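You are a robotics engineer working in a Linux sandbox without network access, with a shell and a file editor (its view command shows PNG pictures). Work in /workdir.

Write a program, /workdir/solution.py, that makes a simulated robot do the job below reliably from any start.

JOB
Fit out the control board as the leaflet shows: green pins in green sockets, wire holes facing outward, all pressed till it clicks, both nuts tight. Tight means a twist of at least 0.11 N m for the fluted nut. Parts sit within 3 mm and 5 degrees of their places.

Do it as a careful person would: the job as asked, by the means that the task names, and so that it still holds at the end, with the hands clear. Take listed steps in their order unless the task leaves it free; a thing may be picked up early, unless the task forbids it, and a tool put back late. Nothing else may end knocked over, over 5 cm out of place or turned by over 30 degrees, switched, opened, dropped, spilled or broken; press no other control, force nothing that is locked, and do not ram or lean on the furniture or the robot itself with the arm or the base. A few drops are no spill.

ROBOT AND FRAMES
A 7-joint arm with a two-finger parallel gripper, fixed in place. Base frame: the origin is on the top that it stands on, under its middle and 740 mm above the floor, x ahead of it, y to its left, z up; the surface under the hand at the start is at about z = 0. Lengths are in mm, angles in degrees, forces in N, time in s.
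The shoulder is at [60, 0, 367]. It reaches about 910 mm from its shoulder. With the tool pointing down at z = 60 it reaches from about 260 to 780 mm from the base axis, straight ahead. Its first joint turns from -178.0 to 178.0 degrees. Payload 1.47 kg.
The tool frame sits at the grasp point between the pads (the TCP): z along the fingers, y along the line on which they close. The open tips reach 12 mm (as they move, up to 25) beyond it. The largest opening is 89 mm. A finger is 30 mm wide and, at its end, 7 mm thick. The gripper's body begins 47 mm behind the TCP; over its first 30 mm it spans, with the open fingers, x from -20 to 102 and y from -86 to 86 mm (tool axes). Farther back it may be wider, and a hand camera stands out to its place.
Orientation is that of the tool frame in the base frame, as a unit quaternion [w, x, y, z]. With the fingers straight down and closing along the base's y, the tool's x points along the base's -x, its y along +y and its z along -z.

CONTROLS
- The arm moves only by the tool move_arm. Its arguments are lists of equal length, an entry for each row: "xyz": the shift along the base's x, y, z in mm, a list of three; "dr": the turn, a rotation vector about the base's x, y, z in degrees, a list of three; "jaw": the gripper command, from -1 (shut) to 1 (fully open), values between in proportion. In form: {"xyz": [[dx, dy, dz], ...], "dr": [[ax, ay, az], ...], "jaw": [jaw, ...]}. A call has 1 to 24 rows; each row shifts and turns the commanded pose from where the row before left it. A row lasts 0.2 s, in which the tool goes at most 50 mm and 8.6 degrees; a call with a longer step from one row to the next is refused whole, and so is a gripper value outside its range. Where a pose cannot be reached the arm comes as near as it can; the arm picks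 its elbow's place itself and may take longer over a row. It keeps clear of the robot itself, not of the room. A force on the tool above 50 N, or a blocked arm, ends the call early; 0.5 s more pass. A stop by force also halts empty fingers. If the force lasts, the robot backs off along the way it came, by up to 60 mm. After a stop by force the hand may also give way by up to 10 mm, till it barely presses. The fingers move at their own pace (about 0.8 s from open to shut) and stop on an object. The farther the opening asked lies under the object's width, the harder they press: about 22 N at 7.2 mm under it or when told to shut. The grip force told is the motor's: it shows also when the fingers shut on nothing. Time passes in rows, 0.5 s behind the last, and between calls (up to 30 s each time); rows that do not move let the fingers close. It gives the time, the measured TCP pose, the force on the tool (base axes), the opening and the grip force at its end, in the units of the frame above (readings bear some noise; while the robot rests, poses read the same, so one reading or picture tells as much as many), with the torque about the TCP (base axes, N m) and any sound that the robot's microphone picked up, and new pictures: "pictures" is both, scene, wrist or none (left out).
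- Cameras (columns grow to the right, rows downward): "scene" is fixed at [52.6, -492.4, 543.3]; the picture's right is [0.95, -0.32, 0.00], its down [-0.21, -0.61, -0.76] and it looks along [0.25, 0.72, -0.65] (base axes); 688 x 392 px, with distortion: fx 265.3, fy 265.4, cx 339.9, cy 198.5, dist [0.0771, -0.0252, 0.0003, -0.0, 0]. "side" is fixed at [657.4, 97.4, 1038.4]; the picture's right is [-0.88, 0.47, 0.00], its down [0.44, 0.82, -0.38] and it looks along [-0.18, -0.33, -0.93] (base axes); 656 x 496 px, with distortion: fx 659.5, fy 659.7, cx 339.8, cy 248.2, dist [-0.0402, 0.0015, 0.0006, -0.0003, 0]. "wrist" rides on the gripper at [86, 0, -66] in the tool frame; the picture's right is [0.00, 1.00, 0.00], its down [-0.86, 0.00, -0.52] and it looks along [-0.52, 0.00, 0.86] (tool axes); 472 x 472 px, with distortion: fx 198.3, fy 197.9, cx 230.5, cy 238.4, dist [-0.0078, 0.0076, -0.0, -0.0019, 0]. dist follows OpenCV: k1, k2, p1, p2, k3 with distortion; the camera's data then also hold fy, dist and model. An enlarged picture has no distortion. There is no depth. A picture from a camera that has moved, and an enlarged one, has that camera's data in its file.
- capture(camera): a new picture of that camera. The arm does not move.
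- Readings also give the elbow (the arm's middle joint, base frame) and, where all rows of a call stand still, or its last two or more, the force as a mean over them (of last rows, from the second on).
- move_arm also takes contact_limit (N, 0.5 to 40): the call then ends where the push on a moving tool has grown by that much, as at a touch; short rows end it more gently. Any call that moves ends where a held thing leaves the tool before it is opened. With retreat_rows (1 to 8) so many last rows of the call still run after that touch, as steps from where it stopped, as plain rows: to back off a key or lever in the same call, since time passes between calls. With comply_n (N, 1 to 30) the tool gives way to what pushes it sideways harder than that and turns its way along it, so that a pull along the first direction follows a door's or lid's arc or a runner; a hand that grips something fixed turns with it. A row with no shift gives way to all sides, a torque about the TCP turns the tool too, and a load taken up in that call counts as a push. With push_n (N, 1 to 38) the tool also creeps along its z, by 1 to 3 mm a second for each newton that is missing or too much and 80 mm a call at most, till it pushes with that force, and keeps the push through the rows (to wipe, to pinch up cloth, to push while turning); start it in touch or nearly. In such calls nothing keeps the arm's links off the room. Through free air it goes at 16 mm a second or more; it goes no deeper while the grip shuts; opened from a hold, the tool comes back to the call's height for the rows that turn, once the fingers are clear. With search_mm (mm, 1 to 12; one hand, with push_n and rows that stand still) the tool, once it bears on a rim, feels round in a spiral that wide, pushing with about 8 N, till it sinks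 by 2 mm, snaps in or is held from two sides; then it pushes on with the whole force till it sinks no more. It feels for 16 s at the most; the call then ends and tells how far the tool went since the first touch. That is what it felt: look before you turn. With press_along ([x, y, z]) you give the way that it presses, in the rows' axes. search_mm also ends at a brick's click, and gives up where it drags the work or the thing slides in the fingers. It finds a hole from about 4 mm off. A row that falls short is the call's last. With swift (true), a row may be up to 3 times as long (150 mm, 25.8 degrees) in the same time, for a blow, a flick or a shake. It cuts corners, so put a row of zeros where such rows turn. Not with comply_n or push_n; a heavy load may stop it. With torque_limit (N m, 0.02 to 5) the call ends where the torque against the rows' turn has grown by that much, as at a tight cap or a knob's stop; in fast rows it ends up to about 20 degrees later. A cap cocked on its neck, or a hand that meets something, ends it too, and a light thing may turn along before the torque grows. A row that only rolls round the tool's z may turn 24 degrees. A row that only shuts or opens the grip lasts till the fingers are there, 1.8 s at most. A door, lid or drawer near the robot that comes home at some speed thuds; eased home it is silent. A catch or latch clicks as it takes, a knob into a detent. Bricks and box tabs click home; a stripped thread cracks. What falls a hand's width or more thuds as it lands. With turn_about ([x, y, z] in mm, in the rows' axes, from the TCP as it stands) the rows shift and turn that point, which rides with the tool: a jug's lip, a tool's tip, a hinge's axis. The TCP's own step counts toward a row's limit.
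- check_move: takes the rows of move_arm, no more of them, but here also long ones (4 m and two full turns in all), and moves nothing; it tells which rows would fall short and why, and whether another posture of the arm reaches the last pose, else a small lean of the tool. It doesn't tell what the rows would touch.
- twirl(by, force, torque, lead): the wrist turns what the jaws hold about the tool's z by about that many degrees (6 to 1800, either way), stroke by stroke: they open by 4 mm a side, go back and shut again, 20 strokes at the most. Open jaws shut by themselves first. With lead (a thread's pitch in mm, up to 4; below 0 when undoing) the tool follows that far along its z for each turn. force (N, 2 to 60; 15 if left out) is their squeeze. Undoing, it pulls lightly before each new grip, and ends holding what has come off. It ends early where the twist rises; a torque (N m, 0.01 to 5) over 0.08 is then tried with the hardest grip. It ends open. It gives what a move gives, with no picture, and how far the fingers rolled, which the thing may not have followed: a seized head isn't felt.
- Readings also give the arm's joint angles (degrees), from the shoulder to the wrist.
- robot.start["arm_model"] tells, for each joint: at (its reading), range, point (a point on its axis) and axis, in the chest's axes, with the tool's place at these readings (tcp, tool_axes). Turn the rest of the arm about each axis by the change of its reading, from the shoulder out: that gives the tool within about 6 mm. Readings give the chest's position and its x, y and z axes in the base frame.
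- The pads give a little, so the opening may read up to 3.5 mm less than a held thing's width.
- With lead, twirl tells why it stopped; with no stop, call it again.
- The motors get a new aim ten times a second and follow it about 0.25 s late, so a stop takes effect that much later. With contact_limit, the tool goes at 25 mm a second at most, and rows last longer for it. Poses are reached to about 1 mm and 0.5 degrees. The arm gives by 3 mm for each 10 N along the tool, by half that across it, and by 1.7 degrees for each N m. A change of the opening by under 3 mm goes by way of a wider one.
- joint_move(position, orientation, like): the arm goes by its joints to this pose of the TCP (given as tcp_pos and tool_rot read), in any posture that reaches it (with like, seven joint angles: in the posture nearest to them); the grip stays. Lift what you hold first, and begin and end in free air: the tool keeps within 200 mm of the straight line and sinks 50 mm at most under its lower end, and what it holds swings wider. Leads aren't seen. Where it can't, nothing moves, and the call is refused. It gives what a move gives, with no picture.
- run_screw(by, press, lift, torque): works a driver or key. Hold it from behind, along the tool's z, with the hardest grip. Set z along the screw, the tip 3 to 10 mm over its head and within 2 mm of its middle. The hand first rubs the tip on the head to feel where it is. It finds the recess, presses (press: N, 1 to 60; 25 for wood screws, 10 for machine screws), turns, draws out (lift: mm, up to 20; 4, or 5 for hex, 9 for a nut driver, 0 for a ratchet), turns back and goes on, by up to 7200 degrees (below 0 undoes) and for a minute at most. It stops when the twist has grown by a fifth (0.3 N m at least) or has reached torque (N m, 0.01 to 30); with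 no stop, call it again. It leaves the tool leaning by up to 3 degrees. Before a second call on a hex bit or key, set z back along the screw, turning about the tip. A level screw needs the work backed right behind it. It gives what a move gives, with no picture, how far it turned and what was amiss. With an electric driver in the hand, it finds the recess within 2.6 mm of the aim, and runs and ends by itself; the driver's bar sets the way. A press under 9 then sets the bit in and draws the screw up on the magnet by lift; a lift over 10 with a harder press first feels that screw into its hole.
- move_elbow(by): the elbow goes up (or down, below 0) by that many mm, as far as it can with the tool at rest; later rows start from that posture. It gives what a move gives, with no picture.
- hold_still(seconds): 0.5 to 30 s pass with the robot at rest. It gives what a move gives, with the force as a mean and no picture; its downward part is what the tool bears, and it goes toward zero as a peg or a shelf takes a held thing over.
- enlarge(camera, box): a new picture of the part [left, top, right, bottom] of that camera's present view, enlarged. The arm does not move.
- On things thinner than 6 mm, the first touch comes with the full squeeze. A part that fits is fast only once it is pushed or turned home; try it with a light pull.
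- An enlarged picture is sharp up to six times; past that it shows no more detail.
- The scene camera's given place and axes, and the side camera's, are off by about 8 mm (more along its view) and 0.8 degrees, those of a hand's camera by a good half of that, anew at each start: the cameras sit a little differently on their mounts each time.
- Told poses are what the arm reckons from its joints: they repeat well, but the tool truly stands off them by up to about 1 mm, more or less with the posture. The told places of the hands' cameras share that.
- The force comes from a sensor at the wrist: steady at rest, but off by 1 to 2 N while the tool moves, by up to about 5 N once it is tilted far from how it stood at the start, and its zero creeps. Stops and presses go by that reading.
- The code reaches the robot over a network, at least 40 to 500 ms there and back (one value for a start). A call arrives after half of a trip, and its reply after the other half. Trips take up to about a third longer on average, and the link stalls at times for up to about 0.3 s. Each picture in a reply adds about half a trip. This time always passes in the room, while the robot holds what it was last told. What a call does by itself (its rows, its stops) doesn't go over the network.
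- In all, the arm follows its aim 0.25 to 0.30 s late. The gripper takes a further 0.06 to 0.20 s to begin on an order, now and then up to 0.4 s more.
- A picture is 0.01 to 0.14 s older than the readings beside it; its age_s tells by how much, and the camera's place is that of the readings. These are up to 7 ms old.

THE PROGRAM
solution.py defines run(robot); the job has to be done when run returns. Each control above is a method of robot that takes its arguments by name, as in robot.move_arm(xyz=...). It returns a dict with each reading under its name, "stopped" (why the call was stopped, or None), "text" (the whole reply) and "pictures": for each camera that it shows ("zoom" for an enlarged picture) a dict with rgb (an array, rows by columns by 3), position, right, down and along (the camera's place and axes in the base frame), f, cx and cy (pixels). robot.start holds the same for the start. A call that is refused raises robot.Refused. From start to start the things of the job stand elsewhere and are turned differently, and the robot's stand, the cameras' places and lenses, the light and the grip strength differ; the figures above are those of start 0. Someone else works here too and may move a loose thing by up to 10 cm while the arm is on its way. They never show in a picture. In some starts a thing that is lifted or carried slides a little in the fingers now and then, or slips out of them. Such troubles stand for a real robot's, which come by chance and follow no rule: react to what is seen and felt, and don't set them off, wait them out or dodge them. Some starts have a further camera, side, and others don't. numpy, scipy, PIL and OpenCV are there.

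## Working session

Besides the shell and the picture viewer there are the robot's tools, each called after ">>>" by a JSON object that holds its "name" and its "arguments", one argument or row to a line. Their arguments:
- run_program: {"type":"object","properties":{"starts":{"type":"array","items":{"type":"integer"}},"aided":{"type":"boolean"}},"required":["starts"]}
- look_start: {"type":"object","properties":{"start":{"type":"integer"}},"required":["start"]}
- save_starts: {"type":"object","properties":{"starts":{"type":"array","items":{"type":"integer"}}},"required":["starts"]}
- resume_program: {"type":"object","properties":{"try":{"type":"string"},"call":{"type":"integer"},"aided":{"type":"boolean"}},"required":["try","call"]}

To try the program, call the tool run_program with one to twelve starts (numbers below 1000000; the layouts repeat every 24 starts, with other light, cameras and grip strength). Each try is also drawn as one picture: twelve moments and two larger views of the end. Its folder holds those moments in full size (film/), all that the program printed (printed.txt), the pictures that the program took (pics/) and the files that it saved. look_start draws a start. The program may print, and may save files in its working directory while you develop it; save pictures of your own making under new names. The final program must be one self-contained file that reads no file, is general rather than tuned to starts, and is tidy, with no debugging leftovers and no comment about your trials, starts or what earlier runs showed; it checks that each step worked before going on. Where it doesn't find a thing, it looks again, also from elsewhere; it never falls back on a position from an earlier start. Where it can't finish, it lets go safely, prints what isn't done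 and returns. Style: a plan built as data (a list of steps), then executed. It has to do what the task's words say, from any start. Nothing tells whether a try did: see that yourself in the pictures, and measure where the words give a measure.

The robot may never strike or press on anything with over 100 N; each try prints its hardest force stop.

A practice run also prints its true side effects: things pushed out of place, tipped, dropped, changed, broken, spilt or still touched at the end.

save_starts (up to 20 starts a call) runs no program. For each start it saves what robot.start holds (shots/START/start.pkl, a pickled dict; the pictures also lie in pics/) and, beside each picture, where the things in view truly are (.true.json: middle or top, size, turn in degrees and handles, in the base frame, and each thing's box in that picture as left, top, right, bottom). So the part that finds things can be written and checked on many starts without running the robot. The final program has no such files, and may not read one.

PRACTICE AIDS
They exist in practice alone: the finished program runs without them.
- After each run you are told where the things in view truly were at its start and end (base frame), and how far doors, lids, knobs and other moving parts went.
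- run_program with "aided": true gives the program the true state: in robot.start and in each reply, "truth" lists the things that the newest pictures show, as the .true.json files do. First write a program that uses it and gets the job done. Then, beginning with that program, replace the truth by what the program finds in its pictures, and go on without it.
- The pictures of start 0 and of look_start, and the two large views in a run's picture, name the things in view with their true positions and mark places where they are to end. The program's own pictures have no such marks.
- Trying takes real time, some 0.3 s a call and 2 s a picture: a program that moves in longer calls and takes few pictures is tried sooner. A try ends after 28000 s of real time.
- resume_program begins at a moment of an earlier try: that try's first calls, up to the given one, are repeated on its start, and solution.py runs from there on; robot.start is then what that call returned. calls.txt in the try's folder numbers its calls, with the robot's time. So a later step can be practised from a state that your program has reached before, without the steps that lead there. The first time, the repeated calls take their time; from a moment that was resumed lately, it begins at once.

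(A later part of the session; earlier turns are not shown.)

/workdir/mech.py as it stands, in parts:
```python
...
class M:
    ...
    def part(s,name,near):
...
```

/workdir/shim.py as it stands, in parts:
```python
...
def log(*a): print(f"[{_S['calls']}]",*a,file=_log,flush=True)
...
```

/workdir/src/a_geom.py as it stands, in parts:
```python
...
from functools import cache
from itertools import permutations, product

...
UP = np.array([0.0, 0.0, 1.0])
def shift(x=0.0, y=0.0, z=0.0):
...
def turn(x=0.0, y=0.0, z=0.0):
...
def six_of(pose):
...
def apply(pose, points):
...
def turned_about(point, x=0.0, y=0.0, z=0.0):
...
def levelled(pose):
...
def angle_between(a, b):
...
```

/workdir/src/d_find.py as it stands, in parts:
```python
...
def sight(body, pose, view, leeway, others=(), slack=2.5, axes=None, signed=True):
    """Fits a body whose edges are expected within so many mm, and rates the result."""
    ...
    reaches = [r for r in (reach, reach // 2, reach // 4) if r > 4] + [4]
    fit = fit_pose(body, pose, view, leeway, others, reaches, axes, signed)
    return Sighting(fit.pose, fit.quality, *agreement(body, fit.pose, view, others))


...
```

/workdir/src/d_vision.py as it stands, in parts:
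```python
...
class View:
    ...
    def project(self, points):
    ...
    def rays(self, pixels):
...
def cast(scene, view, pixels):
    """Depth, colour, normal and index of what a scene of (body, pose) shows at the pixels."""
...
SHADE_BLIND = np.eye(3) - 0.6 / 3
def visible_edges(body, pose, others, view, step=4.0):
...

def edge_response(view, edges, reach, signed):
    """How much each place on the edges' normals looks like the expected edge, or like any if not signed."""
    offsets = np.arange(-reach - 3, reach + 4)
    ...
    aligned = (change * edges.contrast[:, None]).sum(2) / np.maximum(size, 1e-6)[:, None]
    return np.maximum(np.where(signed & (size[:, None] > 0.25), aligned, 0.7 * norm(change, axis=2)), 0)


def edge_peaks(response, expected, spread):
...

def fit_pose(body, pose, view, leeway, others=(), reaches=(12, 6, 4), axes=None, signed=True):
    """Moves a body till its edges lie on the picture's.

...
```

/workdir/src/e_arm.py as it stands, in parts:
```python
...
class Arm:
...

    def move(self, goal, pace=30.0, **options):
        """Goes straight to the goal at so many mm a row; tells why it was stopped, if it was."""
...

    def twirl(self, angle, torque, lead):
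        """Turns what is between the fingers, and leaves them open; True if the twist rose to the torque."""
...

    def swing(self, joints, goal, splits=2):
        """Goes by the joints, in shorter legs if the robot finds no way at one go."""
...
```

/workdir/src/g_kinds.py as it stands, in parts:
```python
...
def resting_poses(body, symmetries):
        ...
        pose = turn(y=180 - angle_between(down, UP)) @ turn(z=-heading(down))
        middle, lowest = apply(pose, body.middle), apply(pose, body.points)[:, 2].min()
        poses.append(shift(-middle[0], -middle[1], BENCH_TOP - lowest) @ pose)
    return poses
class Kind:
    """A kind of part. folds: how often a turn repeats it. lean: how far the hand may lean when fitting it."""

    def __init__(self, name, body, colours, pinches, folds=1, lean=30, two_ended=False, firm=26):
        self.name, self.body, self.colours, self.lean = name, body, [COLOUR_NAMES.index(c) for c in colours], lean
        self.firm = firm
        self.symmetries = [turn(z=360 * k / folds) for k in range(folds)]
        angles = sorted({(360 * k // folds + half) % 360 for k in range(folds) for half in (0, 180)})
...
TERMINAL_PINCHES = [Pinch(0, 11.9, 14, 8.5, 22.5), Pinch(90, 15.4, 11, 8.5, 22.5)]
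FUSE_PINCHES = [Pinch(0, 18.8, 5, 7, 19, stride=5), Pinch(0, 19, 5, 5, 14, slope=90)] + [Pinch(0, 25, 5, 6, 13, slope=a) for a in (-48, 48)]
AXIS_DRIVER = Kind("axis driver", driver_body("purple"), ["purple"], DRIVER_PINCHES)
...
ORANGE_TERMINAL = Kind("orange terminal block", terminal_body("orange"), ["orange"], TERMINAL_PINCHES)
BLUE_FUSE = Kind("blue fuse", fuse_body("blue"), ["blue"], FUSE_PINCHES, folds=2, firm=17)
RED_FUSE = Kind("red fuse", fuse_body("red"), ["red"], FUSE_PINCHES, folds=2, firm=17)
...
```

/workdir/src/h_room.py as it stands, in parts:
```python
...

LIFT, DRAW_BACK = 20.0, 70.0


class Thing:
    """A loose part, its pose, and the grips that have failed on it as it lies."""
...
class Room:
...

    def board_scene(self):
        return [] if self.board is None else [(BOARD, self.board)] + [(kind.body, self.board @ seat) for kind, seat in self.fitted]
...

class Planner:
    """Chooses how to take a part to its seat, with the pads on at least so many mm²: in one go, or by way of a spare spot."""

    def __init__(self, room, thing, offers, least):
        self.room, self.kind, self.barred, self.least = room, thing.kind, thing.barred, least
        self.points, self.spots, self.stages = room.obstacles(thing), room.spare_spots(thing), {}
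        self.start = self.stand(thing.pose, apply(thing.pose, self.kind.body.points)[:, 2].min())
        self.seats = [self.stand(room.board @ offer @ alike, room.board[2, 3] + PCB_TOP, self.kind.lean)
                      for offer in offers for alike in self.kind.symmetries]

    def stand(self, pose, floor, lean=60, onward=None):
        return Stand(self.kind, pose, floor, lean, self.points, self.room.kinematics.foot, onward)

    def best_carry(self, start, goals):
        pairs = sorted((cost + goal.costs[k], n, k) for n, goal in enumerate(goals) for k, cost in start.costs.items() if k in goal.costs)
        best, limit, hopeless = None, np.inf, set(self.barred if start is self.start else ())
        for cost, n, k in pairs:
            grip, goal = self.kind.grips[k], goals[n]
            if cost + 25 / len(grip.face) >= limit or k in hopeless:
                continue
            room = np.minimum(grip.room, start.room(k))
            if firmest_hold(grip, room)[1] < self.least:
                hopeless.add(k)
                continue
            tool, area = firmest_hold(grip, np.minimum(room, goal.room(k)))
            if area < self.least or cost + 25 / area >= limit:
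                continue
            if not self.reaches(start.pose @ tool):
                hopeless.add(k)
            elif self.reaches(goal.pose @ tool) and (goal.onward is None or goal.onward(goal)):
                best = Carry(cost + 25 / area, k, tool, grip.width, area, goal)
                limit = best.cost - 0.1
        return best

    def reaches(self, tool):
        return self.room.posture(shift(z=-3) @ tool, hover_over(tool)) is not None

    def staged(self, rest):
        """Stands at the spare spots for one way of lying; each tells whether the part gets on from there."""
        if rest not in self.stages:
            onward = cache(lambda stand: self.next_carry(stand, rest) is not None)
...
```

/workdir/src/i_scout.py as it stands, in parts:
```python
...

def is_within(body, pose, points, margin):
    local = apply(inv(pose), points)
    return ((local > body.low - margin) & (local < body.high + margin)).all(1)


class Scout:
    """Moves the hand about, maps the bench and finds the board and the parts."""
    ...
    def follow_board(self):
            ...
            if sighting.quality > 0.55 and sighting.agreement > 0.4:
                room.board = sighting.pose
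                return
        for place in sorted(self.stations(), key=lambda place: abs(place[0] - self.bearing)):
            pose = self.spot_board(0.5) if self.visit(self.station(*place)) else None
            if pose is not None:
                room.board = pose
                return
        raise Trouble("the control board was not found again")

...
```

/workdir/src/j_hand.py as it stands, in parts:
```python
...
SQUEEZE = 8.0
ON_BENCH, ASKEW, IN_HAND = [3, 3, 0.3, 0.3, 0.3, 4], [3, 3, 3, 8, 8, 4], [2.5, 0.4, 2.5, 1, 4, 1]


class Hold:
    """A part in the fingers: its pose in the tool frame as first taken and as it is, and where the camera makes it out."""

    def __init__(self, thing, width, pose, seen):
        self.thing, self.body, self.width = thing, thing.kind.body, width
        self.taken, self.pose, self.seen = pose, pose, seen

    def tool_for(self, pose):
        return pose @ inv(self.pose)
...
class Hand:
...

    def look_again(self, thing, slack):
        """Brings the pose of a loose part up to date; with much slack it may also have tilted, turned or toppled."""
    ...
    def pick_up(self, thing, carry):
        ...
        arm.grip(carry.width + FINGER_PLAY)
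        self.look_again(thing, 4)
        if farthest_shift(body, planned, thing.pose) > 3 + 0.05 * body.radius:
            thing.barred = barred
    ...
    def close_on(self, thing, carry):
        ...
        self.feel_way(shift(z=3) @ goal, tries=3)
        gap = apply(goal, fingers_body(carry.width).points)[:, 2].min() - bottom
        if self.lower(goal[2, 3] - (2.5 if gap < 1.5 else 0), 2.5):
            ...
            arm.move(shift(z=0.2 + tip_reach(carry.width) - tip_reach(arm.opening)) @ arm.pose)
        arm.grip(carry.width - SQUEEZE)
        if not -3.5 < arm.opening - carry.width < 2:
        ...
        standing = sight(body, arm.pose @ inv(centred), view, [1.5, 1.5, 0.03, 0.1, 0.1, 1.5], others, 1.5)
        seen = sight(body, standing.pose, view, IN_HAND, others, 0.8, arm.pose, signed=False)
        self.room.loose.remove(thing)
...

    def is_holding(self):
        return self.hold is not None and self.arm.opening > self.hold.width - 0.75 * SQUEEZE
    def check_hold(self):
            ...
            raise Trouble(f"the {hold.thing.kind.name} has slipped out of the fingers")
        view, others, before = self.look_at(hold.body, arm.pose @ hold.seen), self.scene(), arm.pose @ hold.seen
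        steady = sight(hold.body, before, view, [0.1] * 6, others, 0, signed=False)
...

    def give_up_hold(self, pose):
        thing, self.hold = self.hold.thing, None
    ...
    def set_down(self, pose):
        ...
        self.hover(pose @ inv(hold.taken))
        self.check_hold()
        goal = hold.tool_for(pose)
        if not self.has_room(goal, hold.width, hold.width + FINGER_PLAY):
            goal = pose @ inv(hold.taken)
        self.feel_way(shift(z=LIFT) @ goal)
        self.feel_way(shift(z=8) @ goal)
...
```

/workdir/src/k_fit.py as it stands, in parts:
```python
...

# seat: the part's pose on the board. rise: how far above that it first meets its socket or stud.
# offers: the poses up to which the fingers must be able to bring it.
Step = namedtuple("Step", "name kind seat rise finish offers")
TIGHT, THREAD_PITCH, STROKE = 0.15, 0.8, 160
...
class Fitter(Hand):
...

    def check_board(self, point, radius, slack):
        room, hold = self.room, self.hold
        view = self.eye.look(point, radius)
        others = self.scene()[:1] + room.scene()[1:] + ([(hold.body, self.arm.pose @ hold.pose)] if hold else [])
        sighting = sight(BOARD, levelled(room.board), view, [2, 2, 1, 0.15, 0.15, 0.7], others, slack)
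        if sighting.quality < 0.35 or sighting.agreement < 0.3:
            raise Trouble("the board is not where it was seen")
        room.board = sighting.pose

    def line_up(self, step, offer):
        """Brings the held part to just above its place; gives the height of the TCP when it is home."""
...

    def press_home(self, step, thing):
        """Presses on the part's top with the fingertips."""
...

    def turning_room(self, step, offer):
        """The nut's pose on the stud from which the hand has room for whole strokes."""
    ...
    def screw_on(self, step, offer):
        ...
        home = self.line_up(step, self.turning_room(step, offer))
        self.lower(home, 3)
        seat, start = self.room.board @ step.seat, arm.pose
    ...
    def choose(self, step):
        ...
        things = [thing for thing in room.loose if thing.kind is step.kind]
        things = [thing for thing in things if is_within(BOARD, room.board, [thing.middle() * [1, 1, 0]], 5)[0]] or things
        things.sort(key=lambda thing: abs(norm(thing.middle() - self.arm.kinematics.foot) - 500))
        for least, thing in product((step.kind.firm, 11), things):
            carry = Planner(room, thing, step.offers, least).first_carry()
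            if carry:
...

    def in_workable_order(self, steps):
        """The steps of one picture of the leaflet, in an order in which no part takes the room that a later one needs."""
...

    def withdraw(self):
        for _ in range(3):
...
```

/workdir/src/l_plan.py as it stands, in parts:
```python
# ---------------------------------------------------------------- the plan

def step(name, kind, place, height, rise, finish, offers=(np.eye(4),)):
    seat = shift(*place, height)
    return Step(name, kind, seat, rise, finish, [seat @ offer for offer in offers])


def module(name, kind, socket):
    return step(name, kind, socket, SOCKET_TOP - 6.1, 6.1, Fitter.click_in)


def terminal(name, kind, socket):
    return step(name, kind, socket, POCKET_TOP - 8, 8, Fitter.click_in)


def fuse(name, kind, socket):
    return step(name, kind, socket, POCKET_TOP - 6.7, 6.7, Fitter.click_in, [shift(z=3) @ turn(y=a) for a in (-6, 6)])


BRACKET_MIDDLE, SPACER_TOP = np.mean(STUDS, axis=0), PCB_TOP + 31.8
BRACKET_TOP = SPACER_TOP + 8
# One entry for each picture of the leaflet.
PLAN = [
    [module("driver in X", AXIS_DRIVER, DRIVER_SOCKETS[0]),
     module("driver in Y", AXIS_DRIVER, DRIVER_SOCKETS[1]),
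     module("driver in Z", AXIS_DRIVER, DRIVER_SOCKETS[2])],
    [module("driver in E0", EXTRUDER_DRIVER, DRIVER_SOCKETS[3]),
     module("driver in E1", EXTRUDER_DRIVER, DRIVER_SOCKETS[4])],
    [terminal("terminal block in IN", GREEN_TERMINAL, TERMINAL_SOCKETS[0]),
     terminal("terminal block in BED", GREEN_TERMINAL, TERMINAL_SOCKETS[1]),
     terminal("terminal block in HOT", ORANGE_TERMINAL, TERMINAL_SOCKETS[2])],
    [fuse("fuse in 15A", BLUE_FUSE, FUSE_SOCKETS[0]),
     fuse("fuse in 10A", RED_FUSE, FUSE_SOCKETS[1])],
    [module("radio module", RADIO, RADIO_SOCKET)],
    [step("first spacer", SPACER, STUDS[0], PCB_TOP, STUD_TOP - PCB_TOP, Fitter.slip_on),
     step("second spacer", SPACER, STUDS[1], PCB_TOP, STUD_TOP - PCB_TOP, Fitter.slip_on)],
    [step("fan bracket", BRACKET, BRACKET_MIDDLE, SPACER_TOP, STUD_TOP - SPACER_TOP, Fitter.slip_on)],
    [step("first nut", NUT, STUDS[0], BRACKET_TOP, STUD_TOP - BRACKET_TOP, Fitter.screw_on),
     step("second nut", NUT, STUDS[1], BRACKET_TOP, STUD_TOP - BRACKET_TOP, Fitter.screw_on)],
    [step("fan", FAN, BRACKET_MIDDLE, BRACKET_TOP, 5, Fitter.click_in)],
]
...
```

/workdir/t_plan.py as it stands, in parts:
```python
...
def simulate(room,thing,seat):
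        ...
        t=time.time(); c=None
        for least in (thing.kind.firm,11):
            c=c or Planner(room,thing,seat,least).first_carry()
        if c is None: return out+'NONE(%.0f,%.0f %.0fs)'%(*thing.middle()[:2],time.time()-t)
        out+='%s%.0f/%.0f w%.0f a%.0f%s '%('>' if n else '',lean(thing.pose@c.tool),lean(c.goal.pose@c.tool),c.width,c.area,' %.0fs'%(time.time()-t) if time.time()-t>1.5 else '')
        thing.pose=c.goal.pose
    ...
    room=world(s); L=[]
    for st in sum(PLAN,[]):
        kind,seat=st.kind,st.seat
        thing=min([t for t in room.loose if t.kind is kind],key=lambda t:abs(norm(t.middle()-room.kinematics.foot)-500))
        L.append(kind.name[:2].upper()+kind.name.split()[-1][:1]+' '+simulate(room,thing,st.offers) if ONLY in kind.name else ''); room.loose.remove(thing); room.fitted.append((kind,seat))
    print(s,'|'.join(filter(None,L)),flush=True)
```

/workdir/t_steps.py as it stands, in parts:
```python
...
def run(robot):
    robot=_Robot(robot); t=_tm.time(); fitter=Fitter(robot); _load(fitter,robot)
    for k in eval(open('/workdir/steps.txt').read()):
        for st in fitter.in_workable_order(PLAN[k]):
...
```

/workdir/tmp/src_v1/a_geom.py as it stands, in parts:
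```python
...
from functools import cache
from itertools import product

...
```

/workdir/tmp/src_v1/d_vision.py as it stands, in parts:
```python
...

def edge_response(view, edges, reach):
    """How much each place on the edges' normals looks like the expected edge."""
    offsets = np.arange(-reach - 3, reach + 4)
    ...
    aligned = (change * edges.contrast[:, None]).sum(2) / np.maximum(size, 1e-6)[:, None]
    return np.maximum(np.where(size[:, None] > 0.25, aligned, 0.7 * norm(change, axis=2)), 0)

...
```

```bash
cd /workdir && python3 - <<'E'
def sub(f,a,b,n=1):
    s=open(f).read(); assert s.count(a)>=1,(f,a); open(f,'w').write(s.replace(a,b) if n==0 else s.replace(a,b,n))
def between(f,a,b,new):
    s=open(f).read(); i=s.index(a); j=s.index(b,i) if b else len(s); open(f,'w').write(s[:i]+new+s[j:])
# undo the signed option
sub('src/d_vision.py','def edge_response(view, edges, reach, signed):\n    """How much each place on the edges\' normals looks like the expected edge, or like any if not signed."""','def edge_response(view, edges, reach):\n    """How much each place on the edges\' normals looks like the expected edge."""')
sub('src/d_vision.py','np.where(signed & (size[:, None] > 0.25), aligned,','np.where(size[:, None] > 0.25, aligned,')
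sub('src/d_vision.py',', signed=True):','):'); sub('src/d_vision.py','reach, signed)','reach)')
sub('src/d_find.py',', signed=True):','):'); sub('src/d_find.py','axes, signed)','axes)')
s=open('src/d_find.py').read()
s+='''Marks = namedtuple("Marks", "points normals")


def edge_marks(body, pose, view, fingers, tool):
    """Those edges of a held body that show clearly and well away from the fingers, in the tool's frame."""
    edges = visible_edges(body, pose, [(fingers, tool)], view)
    found, strength = edge_peaks(edge_response(view, edges, 6), np.zeros(len(edges.points)), 3.0)
    pixels, depth = edges.pixels + found[:, None] * edges.normals, view.depth(apply(pose, edges.points))
    clear = np.all([cast([(body, pose), (fingers, tool)], view, pixels + [aside, 0])[3] != 1 for aside in (-7, 7)], axis=0)
    points = apply(inv(tool), view.camera[:3, 3] + view.rays(pixels) * depth[:, None])
    return Marks(points[clear & (strength > 0.5)], edges.normals[clear & (strength > 0.5)])


def slide_of(marks, view, tool):
    """The motion between the pads that lays the marks best on the picture's edges, and how much better than none."""
    middle, logs = marks.points.mean(0), np.log(view.image) @ SHADE_BLIND.astype(np.float32)
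    ray = (middle - apply(inv(tool), view.camera[:3, 3])) * [1, 0, 1]
    ways = np.array([np.cross(ray, [0, 1, 0]), ray]) / norm(ray)

    def merits(image, pitch, shifts):
        pixels = view.project(apply(tool, apply(turned_about(middle, y=pitch), marks.points) + (shifts @ ways)[:, None]))
        sides = [cv2.remap(image, (pixels + k * marks.normals).astype(np.float32), None, cv2.INTER_LINEAR, borderMode=cv2.BORDER_REPLICATE)
                 for k in (-6, -2, 2, 6)]
        steps = norm(np.diff(sides, axis=0), axis=-1)
        peaks = np.maximum(steps[1] - 0.25 * (steps[0] + steps[2]), 0)
        return (peaks / (peaks + 0.08)).mean(1) - 0.006 * norm(shifts * [1, 2], axis=1) - 0.002 * abs(pitch)

    best = np.zeros(3)
    for blur, strides, counts in ((2.0, [0.3, 1.5, 2.0], [24, 4, 14]), (1.0, [0.08, 0.3, 0.5], [6, 6, 5])):
        image = cv2.GaussianBlur(logs, (0, 0), blur)
        across, along, pitches = [at + stride * np.arange(-count, count + 1) for at, stride, count in zip(best, strides, counts)]
        shifts = np.array(list(product(across, along)))
        table = np.array([merits(image, pitch, shifts) for pitch in pitches])
        row, column = np.unravel_index(table.argmax(), table.shape)
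        best = np.r_[shifts[column], pitches[row]]
    return shift(*best[:2] @ ways) @ turned_about(middle, y=best[2]), table.max() - merits(image, 0, np.zeros((1, 2)))[0]


'''
open('src/d_find.py','w').write(s)
# arm
between('src/e_arm.py','    def move(self','    def twirl(','''    def follow(self, poses, **options):
        """Goes through the poses, one in each row; tells why it was stopped, if it was."""
        steps = [np.r_[b[:3, 3] - a[:3, 3], six_of(b @ inv(a))[3:]] for a, b in zip([self.pose] + poses, poses)]
        for done in range(0, len(steps), 23):
            rows = np.array(steps[done:done + 23] + [np.zeros(6)])
            if self.rows(rows[:, :3], rows[:, 3:], **options)["stopped"]:
                return self.reading["stopped"]
        return None

    def move(self, goal, pace=30.0, **options):
        """Goes straight to the goal at so many mm a row; tells why it was stopped, if it was."""
        way, spin = goal[:3, 3] - self.pose[:3, 3], six_of(goal @ inv(self.pose))[3:]
        parts = np.linspace(0, 1, int(max(norm(way) / pace, norm(spin) / 6)) + 2)[1:]
        return self.follow([shift(*part * way) @ turned_about(self.pose[:3, 3], *part * spin) @ self.pose for part in parts], **options)

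''')
between('src/e_arm.py','    def swing(',None,'''    def swing(self, joints, goal):
        """Goes by the joints, or else leads the tool along the way that it would take by them."""
        x, y, z, w = Rotation.from_matrix(goal[:3, :3]).as_quat()
        try:
            self.note(self.robot.joint_move(position=goal[:3, 3].tolist(), orientation=[w, x, y, z], like=joints.tolist()))
            stopped = self.reading["stopped"] or self.wait()["stopped"]
        except self.robot.Refused:
            postures = np.linspace(self.joints, joints, int(np.abs(joints - self.joints).sum() / 6) + 3)[1:]
            stopped = self.follow([self.kinematics.forward(posture)[0] for posture in postures])
        if stopped or norm((goal - self.pose)[:3, 3]) > 10:
            raise Trouble(f"the arm did not get there: {stopped}")


''')
# kinds, room
sub('src/g_kinds.py','folds=2, firm=17)','folds=2, firm=40, perches=True)',0)
sub('src/g_kinds.py','two_ended=False, firm=26):','two_ended=False, firm=26, perches=False):')
sub('src/g_kinds.py','        self.firm = firm\n','        self.firm, self.perches = firm, perches\n')
sub('src/g_kinds.py','''    """A kind of part. folds: how often a turn repeats it. lean: how far the hand may lean when fitting it."""''','''    """A kind of part.

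    folds: how often a turn repeats it. lean: how far the hand may lean when fitting it. firm: the mm² that
    the pads should hold then. perches: it is too flat to be taken firmly from the bench, and is first laid on a terminal block.
    """''')
sub('src/g_kinds.py','''        middle, lowest = apply(pose, body.middle), apply(pose, body.points)[:, 2].min()
        poses.append(shift(-middle[0], -middle[1], BENCH_TOP - lowest) @ pose)''','''        poses.append(shift(*-apply(pose, weight)[:2], BENCH_TOP - apply(pose, body.points)[:, 2].min()) @ pose)''')
sub('src/g_kinds.py','Pinch(0, 18.8, 5, 7, 19, stride=5)','Pinch(0, 18.8, 5, 7, 19, stride=10)')
sub('src/h_room.py','''    def board_scene(self):''','''    def is_on_board(self, thing):
        return is_within(BOARD, self.board, [thing.middle() * [1, 1, 0]], 3)[0]

    def move_board(self, pose):
        for thing in filter(self.is_on_board, self.loose):
            thing.pose = pose @ inv(self.board) @ thing.pose
        self.board = pose

    def board_scene(self):''')
sub('src/i_scout.py','''def is_within(body, pose, points, margin):
    local = apply(inv(pose), points)
    return ((local > body.low - margin) & (local < body.high + margin)).all(1)


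''','')
sub('src/h_room.py','''class Thing:''','''def is_within(body, pose, points, margin):
    local = apply(inv(pose), points)
    return ((local > body.low - margin) & (local < body.high + margin)).all(1)


class Thing:''')
sub('src/h_room.py','LIFT, DRAW_BACK = 20.0, 70.0','LIFT, DRAW_BACK = 20.0, 70.0\nLEAST_AREA = 11')
between('src/h_room.py','class Planner:',None,'''class Planner:
    """Chooses how to take a part to its seat with the pads on so many mm²: in one go, or setting it down on the way."""

    def __init__(self, room, thing, seat, firm):
        self.room, self.kind, self.barred, self.firm = room, thing.kind, thing.barred, firm
        self.points, self.spots, self.stages = room.obstacles(thing), room.spare_spots(thing), {}
        self.start = self.stand(thing.pose)
        self.seats = [self.stand(room.board @ seat @ alike, self.kind.lean) for alike in self.kind.symmetries]

    def stand(self, pose, lean=70, onward=None):
        floor = min(apply(pose, self.kind.body.points)[:, 2].min(), self.room.board[2, 3] + PCB_TOP)
        return Stand(self.kind, pose, floor, lean, self.points, self.room.kinematics.foot, onward)

    def best_carry(self, start, goals, least):
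        pairs = sorted((cost + goal.costs[k], n, k) for n, goal in enumerate(goals) for k, cost in start.costs.items() if k in goal.costs)
        best, limit, hopeless = None, np.inf, set(self.barred if start is self.start else ())
        for cost, n, k in pairs:
            grip, goal = self.kind.grips[k], goals[n]
            if cost + 25 / len(grip.face) >= limit or k in hopeless:
                continue
            room = np.minimum(grip.room, start.room(k))
            if firmest_hold(grip, room)[1] < least:
                hopeless.add(k)
                continue
            tool, area = firmest_hold(grip, np.minimum(room, goal.room(k)))
            if area < least or cost + 25 / area >= limit:
                continue
            if not self.reaches(start.pose @ tool):
                hopeless.add(k)
            elif self.reaches(goal.pose @ tool) and (goal.onward is None or goal.onward(goal)):
                best = Carry(cost + 25 / area, k, tool, grip.width, area, goal)
                limit = best.cost - 0.1
        return best

    def reaches(self, tool):
        return self.room.posture(shift(z=-3) @ tool, hover_over(tool)) is not None

    def stage(self, level):
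        """Stands on the terminal blocks (level 0), or at the spare spots in one way of lying each.

        Each tells whether the part gets on from there by way of lower levels.
        """
        if level not in self.stages:
            perches = [self.room.board @ seat @ shift(z=kind.body.high[2] - BENCH_TOP) for kind, seat in self.room.fitted
                       if self.kind.perches and kind in (GREEN_TERMINAL, ORANGE_TERMINAL)]
            places = [shift(*spot) for spot in self.spots] if level else perches
            onward = cache(lambda stand: self.next_carry(stand, level) is not None)
            self.stages[level] = [self.stand(place @ turn(z=yaw) @ self.kind.rests[max(level - 1, 0)], onward=onward)
                                  for place in places for yaw in range(0, 360, 30 if level else 90)]
        return self.stages[level]

    def next_carry(self, start, levels):
        carry = self.best_carry(start, self.seats, self.firm)
        for level in range(levels):
            carry = carry or self.best_carry(start, self.stage(level), LEAST_AREA)
        return carry

    def first_carry(self):
        down = self.start.pose[2, :3]
        gaps = [min(angle_between(down, alike[:3, :3] @ rest[2, :3]) for alike in self.kind.symmetries) for rest in self.kind.rests]
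        return self.next_carry(self.start, int(np.argmin(gaps)) + 2)


''')
sub('src/i_scout.py','''                room.board = sighting.pose
                return
''','''                return room.move_board(sighting.pose)
''')
sub('src/i_scout.py','''                room.board = pose
                return
''','''                return room.move_board(pose)
''')
# hand
f='src/j_hand.py'
sub(f,'ON_BENCH, ASKEW, IN_HAND = [3, 3, 0.3, 0.3, 0.3, 4], [3, 3, 3, 8, 8, 4], [2.5, 0.4, 2.5, 1, 4, 1]','AT_REST, ASKEW = [3, 3, 0.02, 0.05, 0.05, 4], [3, 3, 3, 8, 8, 4]')
sub(f,'ON_BENCH','AT_REST',0)
between(f,'class Hold:','    def tool_for','''class Hold:
    """A part in the fingers: its pose in the tool frame, as first taken and as it is now."""

    def __init__(self, thing, width, pose, marks):
        self.thing, self.body, self.width, self.marks = thing, thing.kind.body, width, marks
        self.taken, self.pose = pose, pose

''')
sub(f,'''    def look_again(self''','''    def check_board(self, point, radius, slack):
        room, hold = self.room, self.hold
        view = self.eye.look(point, radius)
        others = self.scene()[:1] + room.scene()[1:] + ([(hold.body, self.arm.pose @ hold.pose)] if hold else [])
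        sighting = sight(BOARD, levelled(room.board), view, [2, 2, 1, 0.15, 0.15, 0.7], others, slack)
        if sighting.quality < 0.35 or sighting.agreement < 0.3:
            raise Trouble("the board is not where it was seen")
        room.move_board(sighting.pose)

    def look_again(self''')
sub(f,'''        self.look_again(thing, 4)
        if farthest''','''        if self.room.is_on_board(thing):
            self.check_board(thing.middle(), 70, 5)
        self.look_again(thing, 4)
        if farthest''')
between(f,'        gap = apply(goal, fingers','        arm.grip(carry.width - SQUEEZE)','''        on_bench = bottom < 2 and apply(goal, fingers_body(carry.width).points)[:, 2].min() < bottom + 1.5
        if self.lower(goal[2, 3] - (2.5 if on_bench else 0), 2.5):
            if arm.pose[2, 3] > goal[2, 3] + 2.5:
                raise Trouble("the fingers were stopped short of the part")
            if on_bench:
                felt = shift(z=apply(arm.pose, fingers_body(arm.opening).points)[:, 2].min() - bottom)
                thing.pose, goal = felt @ thing.pose, felt @ goal
            arm.move(shift(z=0.2 + tip_reach(carry.width) - tip_reach(arm.opening)) @ arm.pose)
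''')
between(f,'        seen = sight(body, standing','    def is_holding','''        marks = edge_marks(body, standing.pose, view, fingers_body(arm.opening), arm.pose)
        self.room.loose.remove(thing)
        self.hold = Hold(thing, arm.opening, inv(arm.pose) @ standing.pose, marks)

''')
between(f,'        view, others, before = self.look_at','    def give_up_hold','''        view = self.look_at(hold.body, arm.pose @ hold.taken)
        if len(hold.marks.points) > 20:
            slide, gain = slide_of(hold.marks, view, arm.pose)
            hold.pose = slide @ hold.taken if gain > 0.1 else hold.taken
        return farthest_shift(hold.body, hold.taken, hold.pose) > 1

''')
sub(f,'''        self.check_hold()
        goal = hold.tool_for(pose)
        if not self.has_room(goal, hold.width, hold.width + FINGER_PLAY):
            goal = pose @ inv(hold.taken)
''','''        if pose[2, 3] > PCB_TOP + 10:
            board = self.room.board
            self.check_board(pose[:3, 3], 70, 5)
            pose = self.room.board @ inv(board) @ pose
        follow = self.check_hold() and self.has_room(hold.tool_for(pose), hold.width, hold.width + FINGER_PLAY)
        goal = pose @ inv(hold.pose if follow else hold.taken)
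''')
sub(f,'if pose[2, 3] > PCB_TOP + 10:','if self.room.is_on_board(Thing(hold.thing.kind, pose)):')
f='src/k_fit.py'
between(f,'# seat: the part','TIGHT,','''# seat: the part's pose on the board. rise: how far above that it first meets its socket or stud.
Step = namedtuple("Step", "name kind seat rise finish")
''')
between(f,'    def check_board(','    def press_home','''    def line_up(self, step, seat):
        """Brings the held part to just above its place; gives the height of the TCP when it is home."""
        hold, room = self.hold, self.room
        self.hover(hold.tool_for(room.board @ seat))
        for gap, slack in ((7, 5), (2, 2)):
            if self.check_hold() and not self.has_room(hold.tool_for(room.board @ seat), hold.width, hold.width + FINGER_PLAY):
                raise Trouble("the part has slid too far in the fingers")
            self.check_board((room.board @ seat)[:3, 3] + step.rise * UP, max(55, hold.body.radius + 10), slack)
            self.feel_way(hold.tool_for(room.board @ shift(z=step.rise + gap) @ seat), tries=1 if gap > 2 else 4)
        return hold.tool_for(room.board @ seat)[2, 3]

    def height_left(self, step, seat):
        """How far the held part still is above its seat; it must stand straight over it."""
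        if self.arm.clicked:
            return 0.0
        self.check_hold()
        offset = six_of(inv(self.room.board @ seat) @ self.arm.pose @ self.hold.pose)
        if norm(offset[:2]) > 5 or norm(offset[3:5]) > 10:
            raise Trouble("the part has been pushed askew")
        return max(offset[2], 0.0)

    def start_in(self, step, seat, force):
        """Lowers the held part into its socket or onto its stud and lets go; feels round if it lands on the rim."""
        arm = self.arm
        home = self.line_up(step, seat)
        arm.clicked = False
        self.lower(home - 5, force)
        left = self.height_left(step, seat)
        if left > step.rise - 2:
            arm.wait(4, push_n=force, search_mm=3, press_along=[0, 0, -1])
            if not arm.clicked:
                self.lower(home - 5, force / 2)
            left = self.height_left(step, seat)
        if left > step.rise - 2:
            raise Trouble("the part found no way in")
        self.let_go(self.room.board @ shift(z=left) @ seat)

    def slip_on(self, step, seat):
        self.start_in(step, seat, 5)

    def click_in(self, step, seat):
        thing = self.hold.thing
        self.start_in(step, seat, 9)
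        if not self.arm.clicked:
            self.press_home(step, thing)

''')
between(f,'    def turning_room','        self.lower(home, 3)','''    def with_turning_room(self, step):
        """The nut's seat, turned so that the hand has room for whole strokes from there."""
        hold, board = self.hold, self.room.board
        seats = [step.seat @ turn(z=yaw) for yaw in range(0, 360, 15)]
        for seat in sorted(seats, key=lambda seat: norm(six_of(inv(self.arm.pose) @ hold.tool_for(board @ seat))[3:])):
            sweep = [hold.tool_for(board @ shift(z=2) @ seat @ turn(z=-yaw)) for yaw in range(-10, STROKE + 20, 20)]
            if self.room.posture(*sweep) is not None and all(self.has_room(tool, hold.width, hold.width + 12) for tool in sweep):
                return seat
        raise Trouble("there is no room to turn the nut")

    def screw_on(self, step, _):
        arm, hold = self.arm, self.hold
        home = self.line_up(step, self.with_turning_room(step))
''')
sub(f,'[thing for thing in things if is_within(BOARD, room.board, [thing.middle() * [1, 1, 0]], 5)[0]] or things','list(filter(room.is_on_board, things)) or things')
sub(f,'''        for least, thing in product((step.kind.firm, 11), things):
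            carry = Planner(room, thing, step.offers, least).first_carry()''','''        for firm, thing in product((step.kind.firm, 0.6 * step.kind.firm), things):
            carry = Planner(room, thing, step.seat, firm).first_carry()''')
between(f,'    def in_workable_order','    def withdraw','')
sub('src/a_geom.py','import permutations, product','import product')
open('src/l_plan.py','w').write('''# ---------------------------------------------------------------- the plan

def module(name, kind, socket):
    return Step(name, kind, shift(*socket, SOCKET_TOP - 6.1), 6.1, Fitter.click_in)


def plug(name, kind, socket, depth):
    return Step(name, kind, shift(*socket, POCKET_TOP - depth), depth, Fitter.click_in)


def on_studs(name, kind, place, height, finish):
    return Step(name, kind, shift(*place, height), STUD_TOP - height, finish)


BRACKET_MIDDLE, SPACER_TOP = np.mean(STUDS, axis=0), PCB_TOP + 31.8
BRACKET_TOP = SPACER_TOP + 8
PLAN = [
    module("driver in X", AXIS_DRIVER, DRIVER_SOCKETS[0]),
    module("driver in Y", AXIS_DRIVER, DRIVER_SOCKETS[1]),
    module("driver in Z", AXIS_DRIVER, DRIVER_SOCKETS[2]),
    module("driver in E0", EXTRUDER_DRIVER, DRIVER_SOCKETS[3]),
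    module("driver in E1", EXTRUDER_DRIVER, DRIVER_SOCKETS[4]),
    plug("terminal block in IN", GREEN_TERMINAL, TERMINAL_SOCKETS[0], 8),
    plug("terminal block in BED", GREEN_TERMINAL, TERMINAL_SOCKETS[1], 8),
    plug("terminal block in HOT", ORANGE_TERMINAL, TERMINAL_SOCKETS[2], 8),
    plug("fuse in 15A", BLUE_FUSE, FUSE_SOCKETS[0], 6.7),
    plug("fuse in 10A", RED_FUSE, FUSE_SOCKETS[1], 6.7),
    module("radio module", RADIO, RADIO_SOCKET),
    on_studs("first spacer", SPACER, STUDS[0], PCB_TOP, Fitter.slip_on),
    on_studs("second spacer", SPACER, STUDS[1], PCB_TOP, Fitter.slip_on),
    on_studs("fan bracket", BRACKET, BRACKET_MIDDLE, SPACER_TOP, Fitter.slip_on),
    on_studs("first nut", NUT, STUDS[0], BRACKET_TOP, Fitter.screw_on),
    on_studs("second nut", NUT, STUDS[1], BRACKET_TOP, Fitter.screw_on),
    Step("fan", FAN, shift(*BRACKET_MIDDLE, BRACKET_TOP), 5, Fitter.click_in),
]


def run(robot):
    fitter, done = Fitter(robot), 0
    try:
        fitter.scout.survey([step.kind for step in PLAN])
        for step in PLAN:
            fitter.carry_out(step)
            done += 1
    except Trouble as trouble:
        print(f"Stopped: {trouble}.")
    fitter.withdraw()
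    print("Not done: " + ", ".join(step.name for step in PLAN[done:]) if PLAN[done:] else "The board is fitted out.")
''')
s=open('t_plan.py').read()
s=s.replace("for st in sum(PLAN,[]):","for st in PLAN:").replace("st.offers","st.seat").replace("(thing.kind.firm,11)","(thing.kind.firm,.6*thing.kind.firm)").replace("c.width,c.area,","c.width,c.area,('P' if c.goal.pose[2,3]>35 and c.goal.onward else '')+")
s=s.replace("('P' if c.goal.pose[2,3]>35 and c.goal.onward else '')+' %.0fs'%(time.time()-t) if time.time()-t>1.5 else ''","('P' if c.goal.pose[2,3]>35 and c.goal.onward else '')+(' %.0fs'%(time.time()-t) if time.time()-t>1.5 else '')")
open('t_plan.py','w').write(s)
s=open('t_steps.py').read()
a=s.index("    for k in eval")
s=s[:a]+'''    try:
        for k in eval(open('/workdir/steps.txt').read()): fitter.carry_out(PLAN[k])
    except Trouble as e: print('NOT DONE',e)
    fitter.withdraw()
    print('real %.0f'%(_tm.time()-t))
'''
open('t_steps.py','w').write(s)
E
ONLY=fuse python3 t_plan.py 0 1 2 3 4 5 6 7 8 9 10 11
```

```text
0 BLf 0/0 w19 a36P >60/30 w19 a45 |REf 0/0 w19 a36P >60/30 w19 a49 
1 BLf 0/0 w19 a36P >60/30 w19 a45 |REf 0/0 w19 a36P >60/30 w19 a49 
2 BLf 0/0 w19 a36P >60/30 w19 a49 |REf 30/30 w19 a19P >60/30 w19 a45 
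3 BLf NONE(286,-142 0s)|REf 0/0 w19 a36P >60/30 w19 a49 
4 BLf 0/0 w19 a36P >60/30 w19 a49 |REf 0/0 w19 a27P >60/30 w19 a45 
5 BLf 10/10 w19 a27P >60/30 w19 a49 |REf 0/0 w19 a27P >60/30 w19 a45 
6 BLf 0/0 w19 a36P >60/30 w19 a49 |REf 0/0 w19 a36P >60/30 w19 a49 
7 BLf 0/0 w19 a36P >60/30 w19 a49 |REf 0/0 w19 a36P >60/30 w19 a45 
8 BLf 0/0 w19 a36P >60/30 w19 a45 |REf 0/0 w19 a27P >60/30 w19 a45 
9 BLf 0/0 w19 a27P >60/30 w19 a45 |REf 0/0 w19 a36P >60/30 w19 a49 
10 BLf 0/0 w19 a36P >60/30 w19 a49 |REf 40/40 w19 a19P >60/30 w19 a49 
11 BLf 0/0 w19 a36P >60/30 w19 a45 |REf 0/0 w19 a27P >60/30 w19 a50 
```

```bash
cd /workdir && ls && wc -l src/*.py shim.py
```

```text
__pycache__
ba.py
build.py
collect.py
data
dev.py
lg.py
lib.py
mech.py
mont.py
ortho.py
pics
pm.py
runs
shim.py
shots
solution.py
src
start0
steps.txt
t_cal.py
t_col.py
t_find.py
t_k.py
t_plan.py
t_steps.py
t_stereo.py
t_survey.py
t_world.py
t_x.py
tmp
   62 src/a_geom.py
   29 src/b_colour.py
   68 src/b_shape.py
  115 src/c_models.py
  110 src/d_find.py
  159 src/d_vision.py
  139 src/e_arm.py
   60 src/f_eye.py
  105 src/g_kinds.py
  191 src/h_room.py
  266 src/i_scout.py
  174 src/j_hand.py
  192 src/k_fit.py
   48 src/l_plan.py
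   84 shim.py
 1802 total
```

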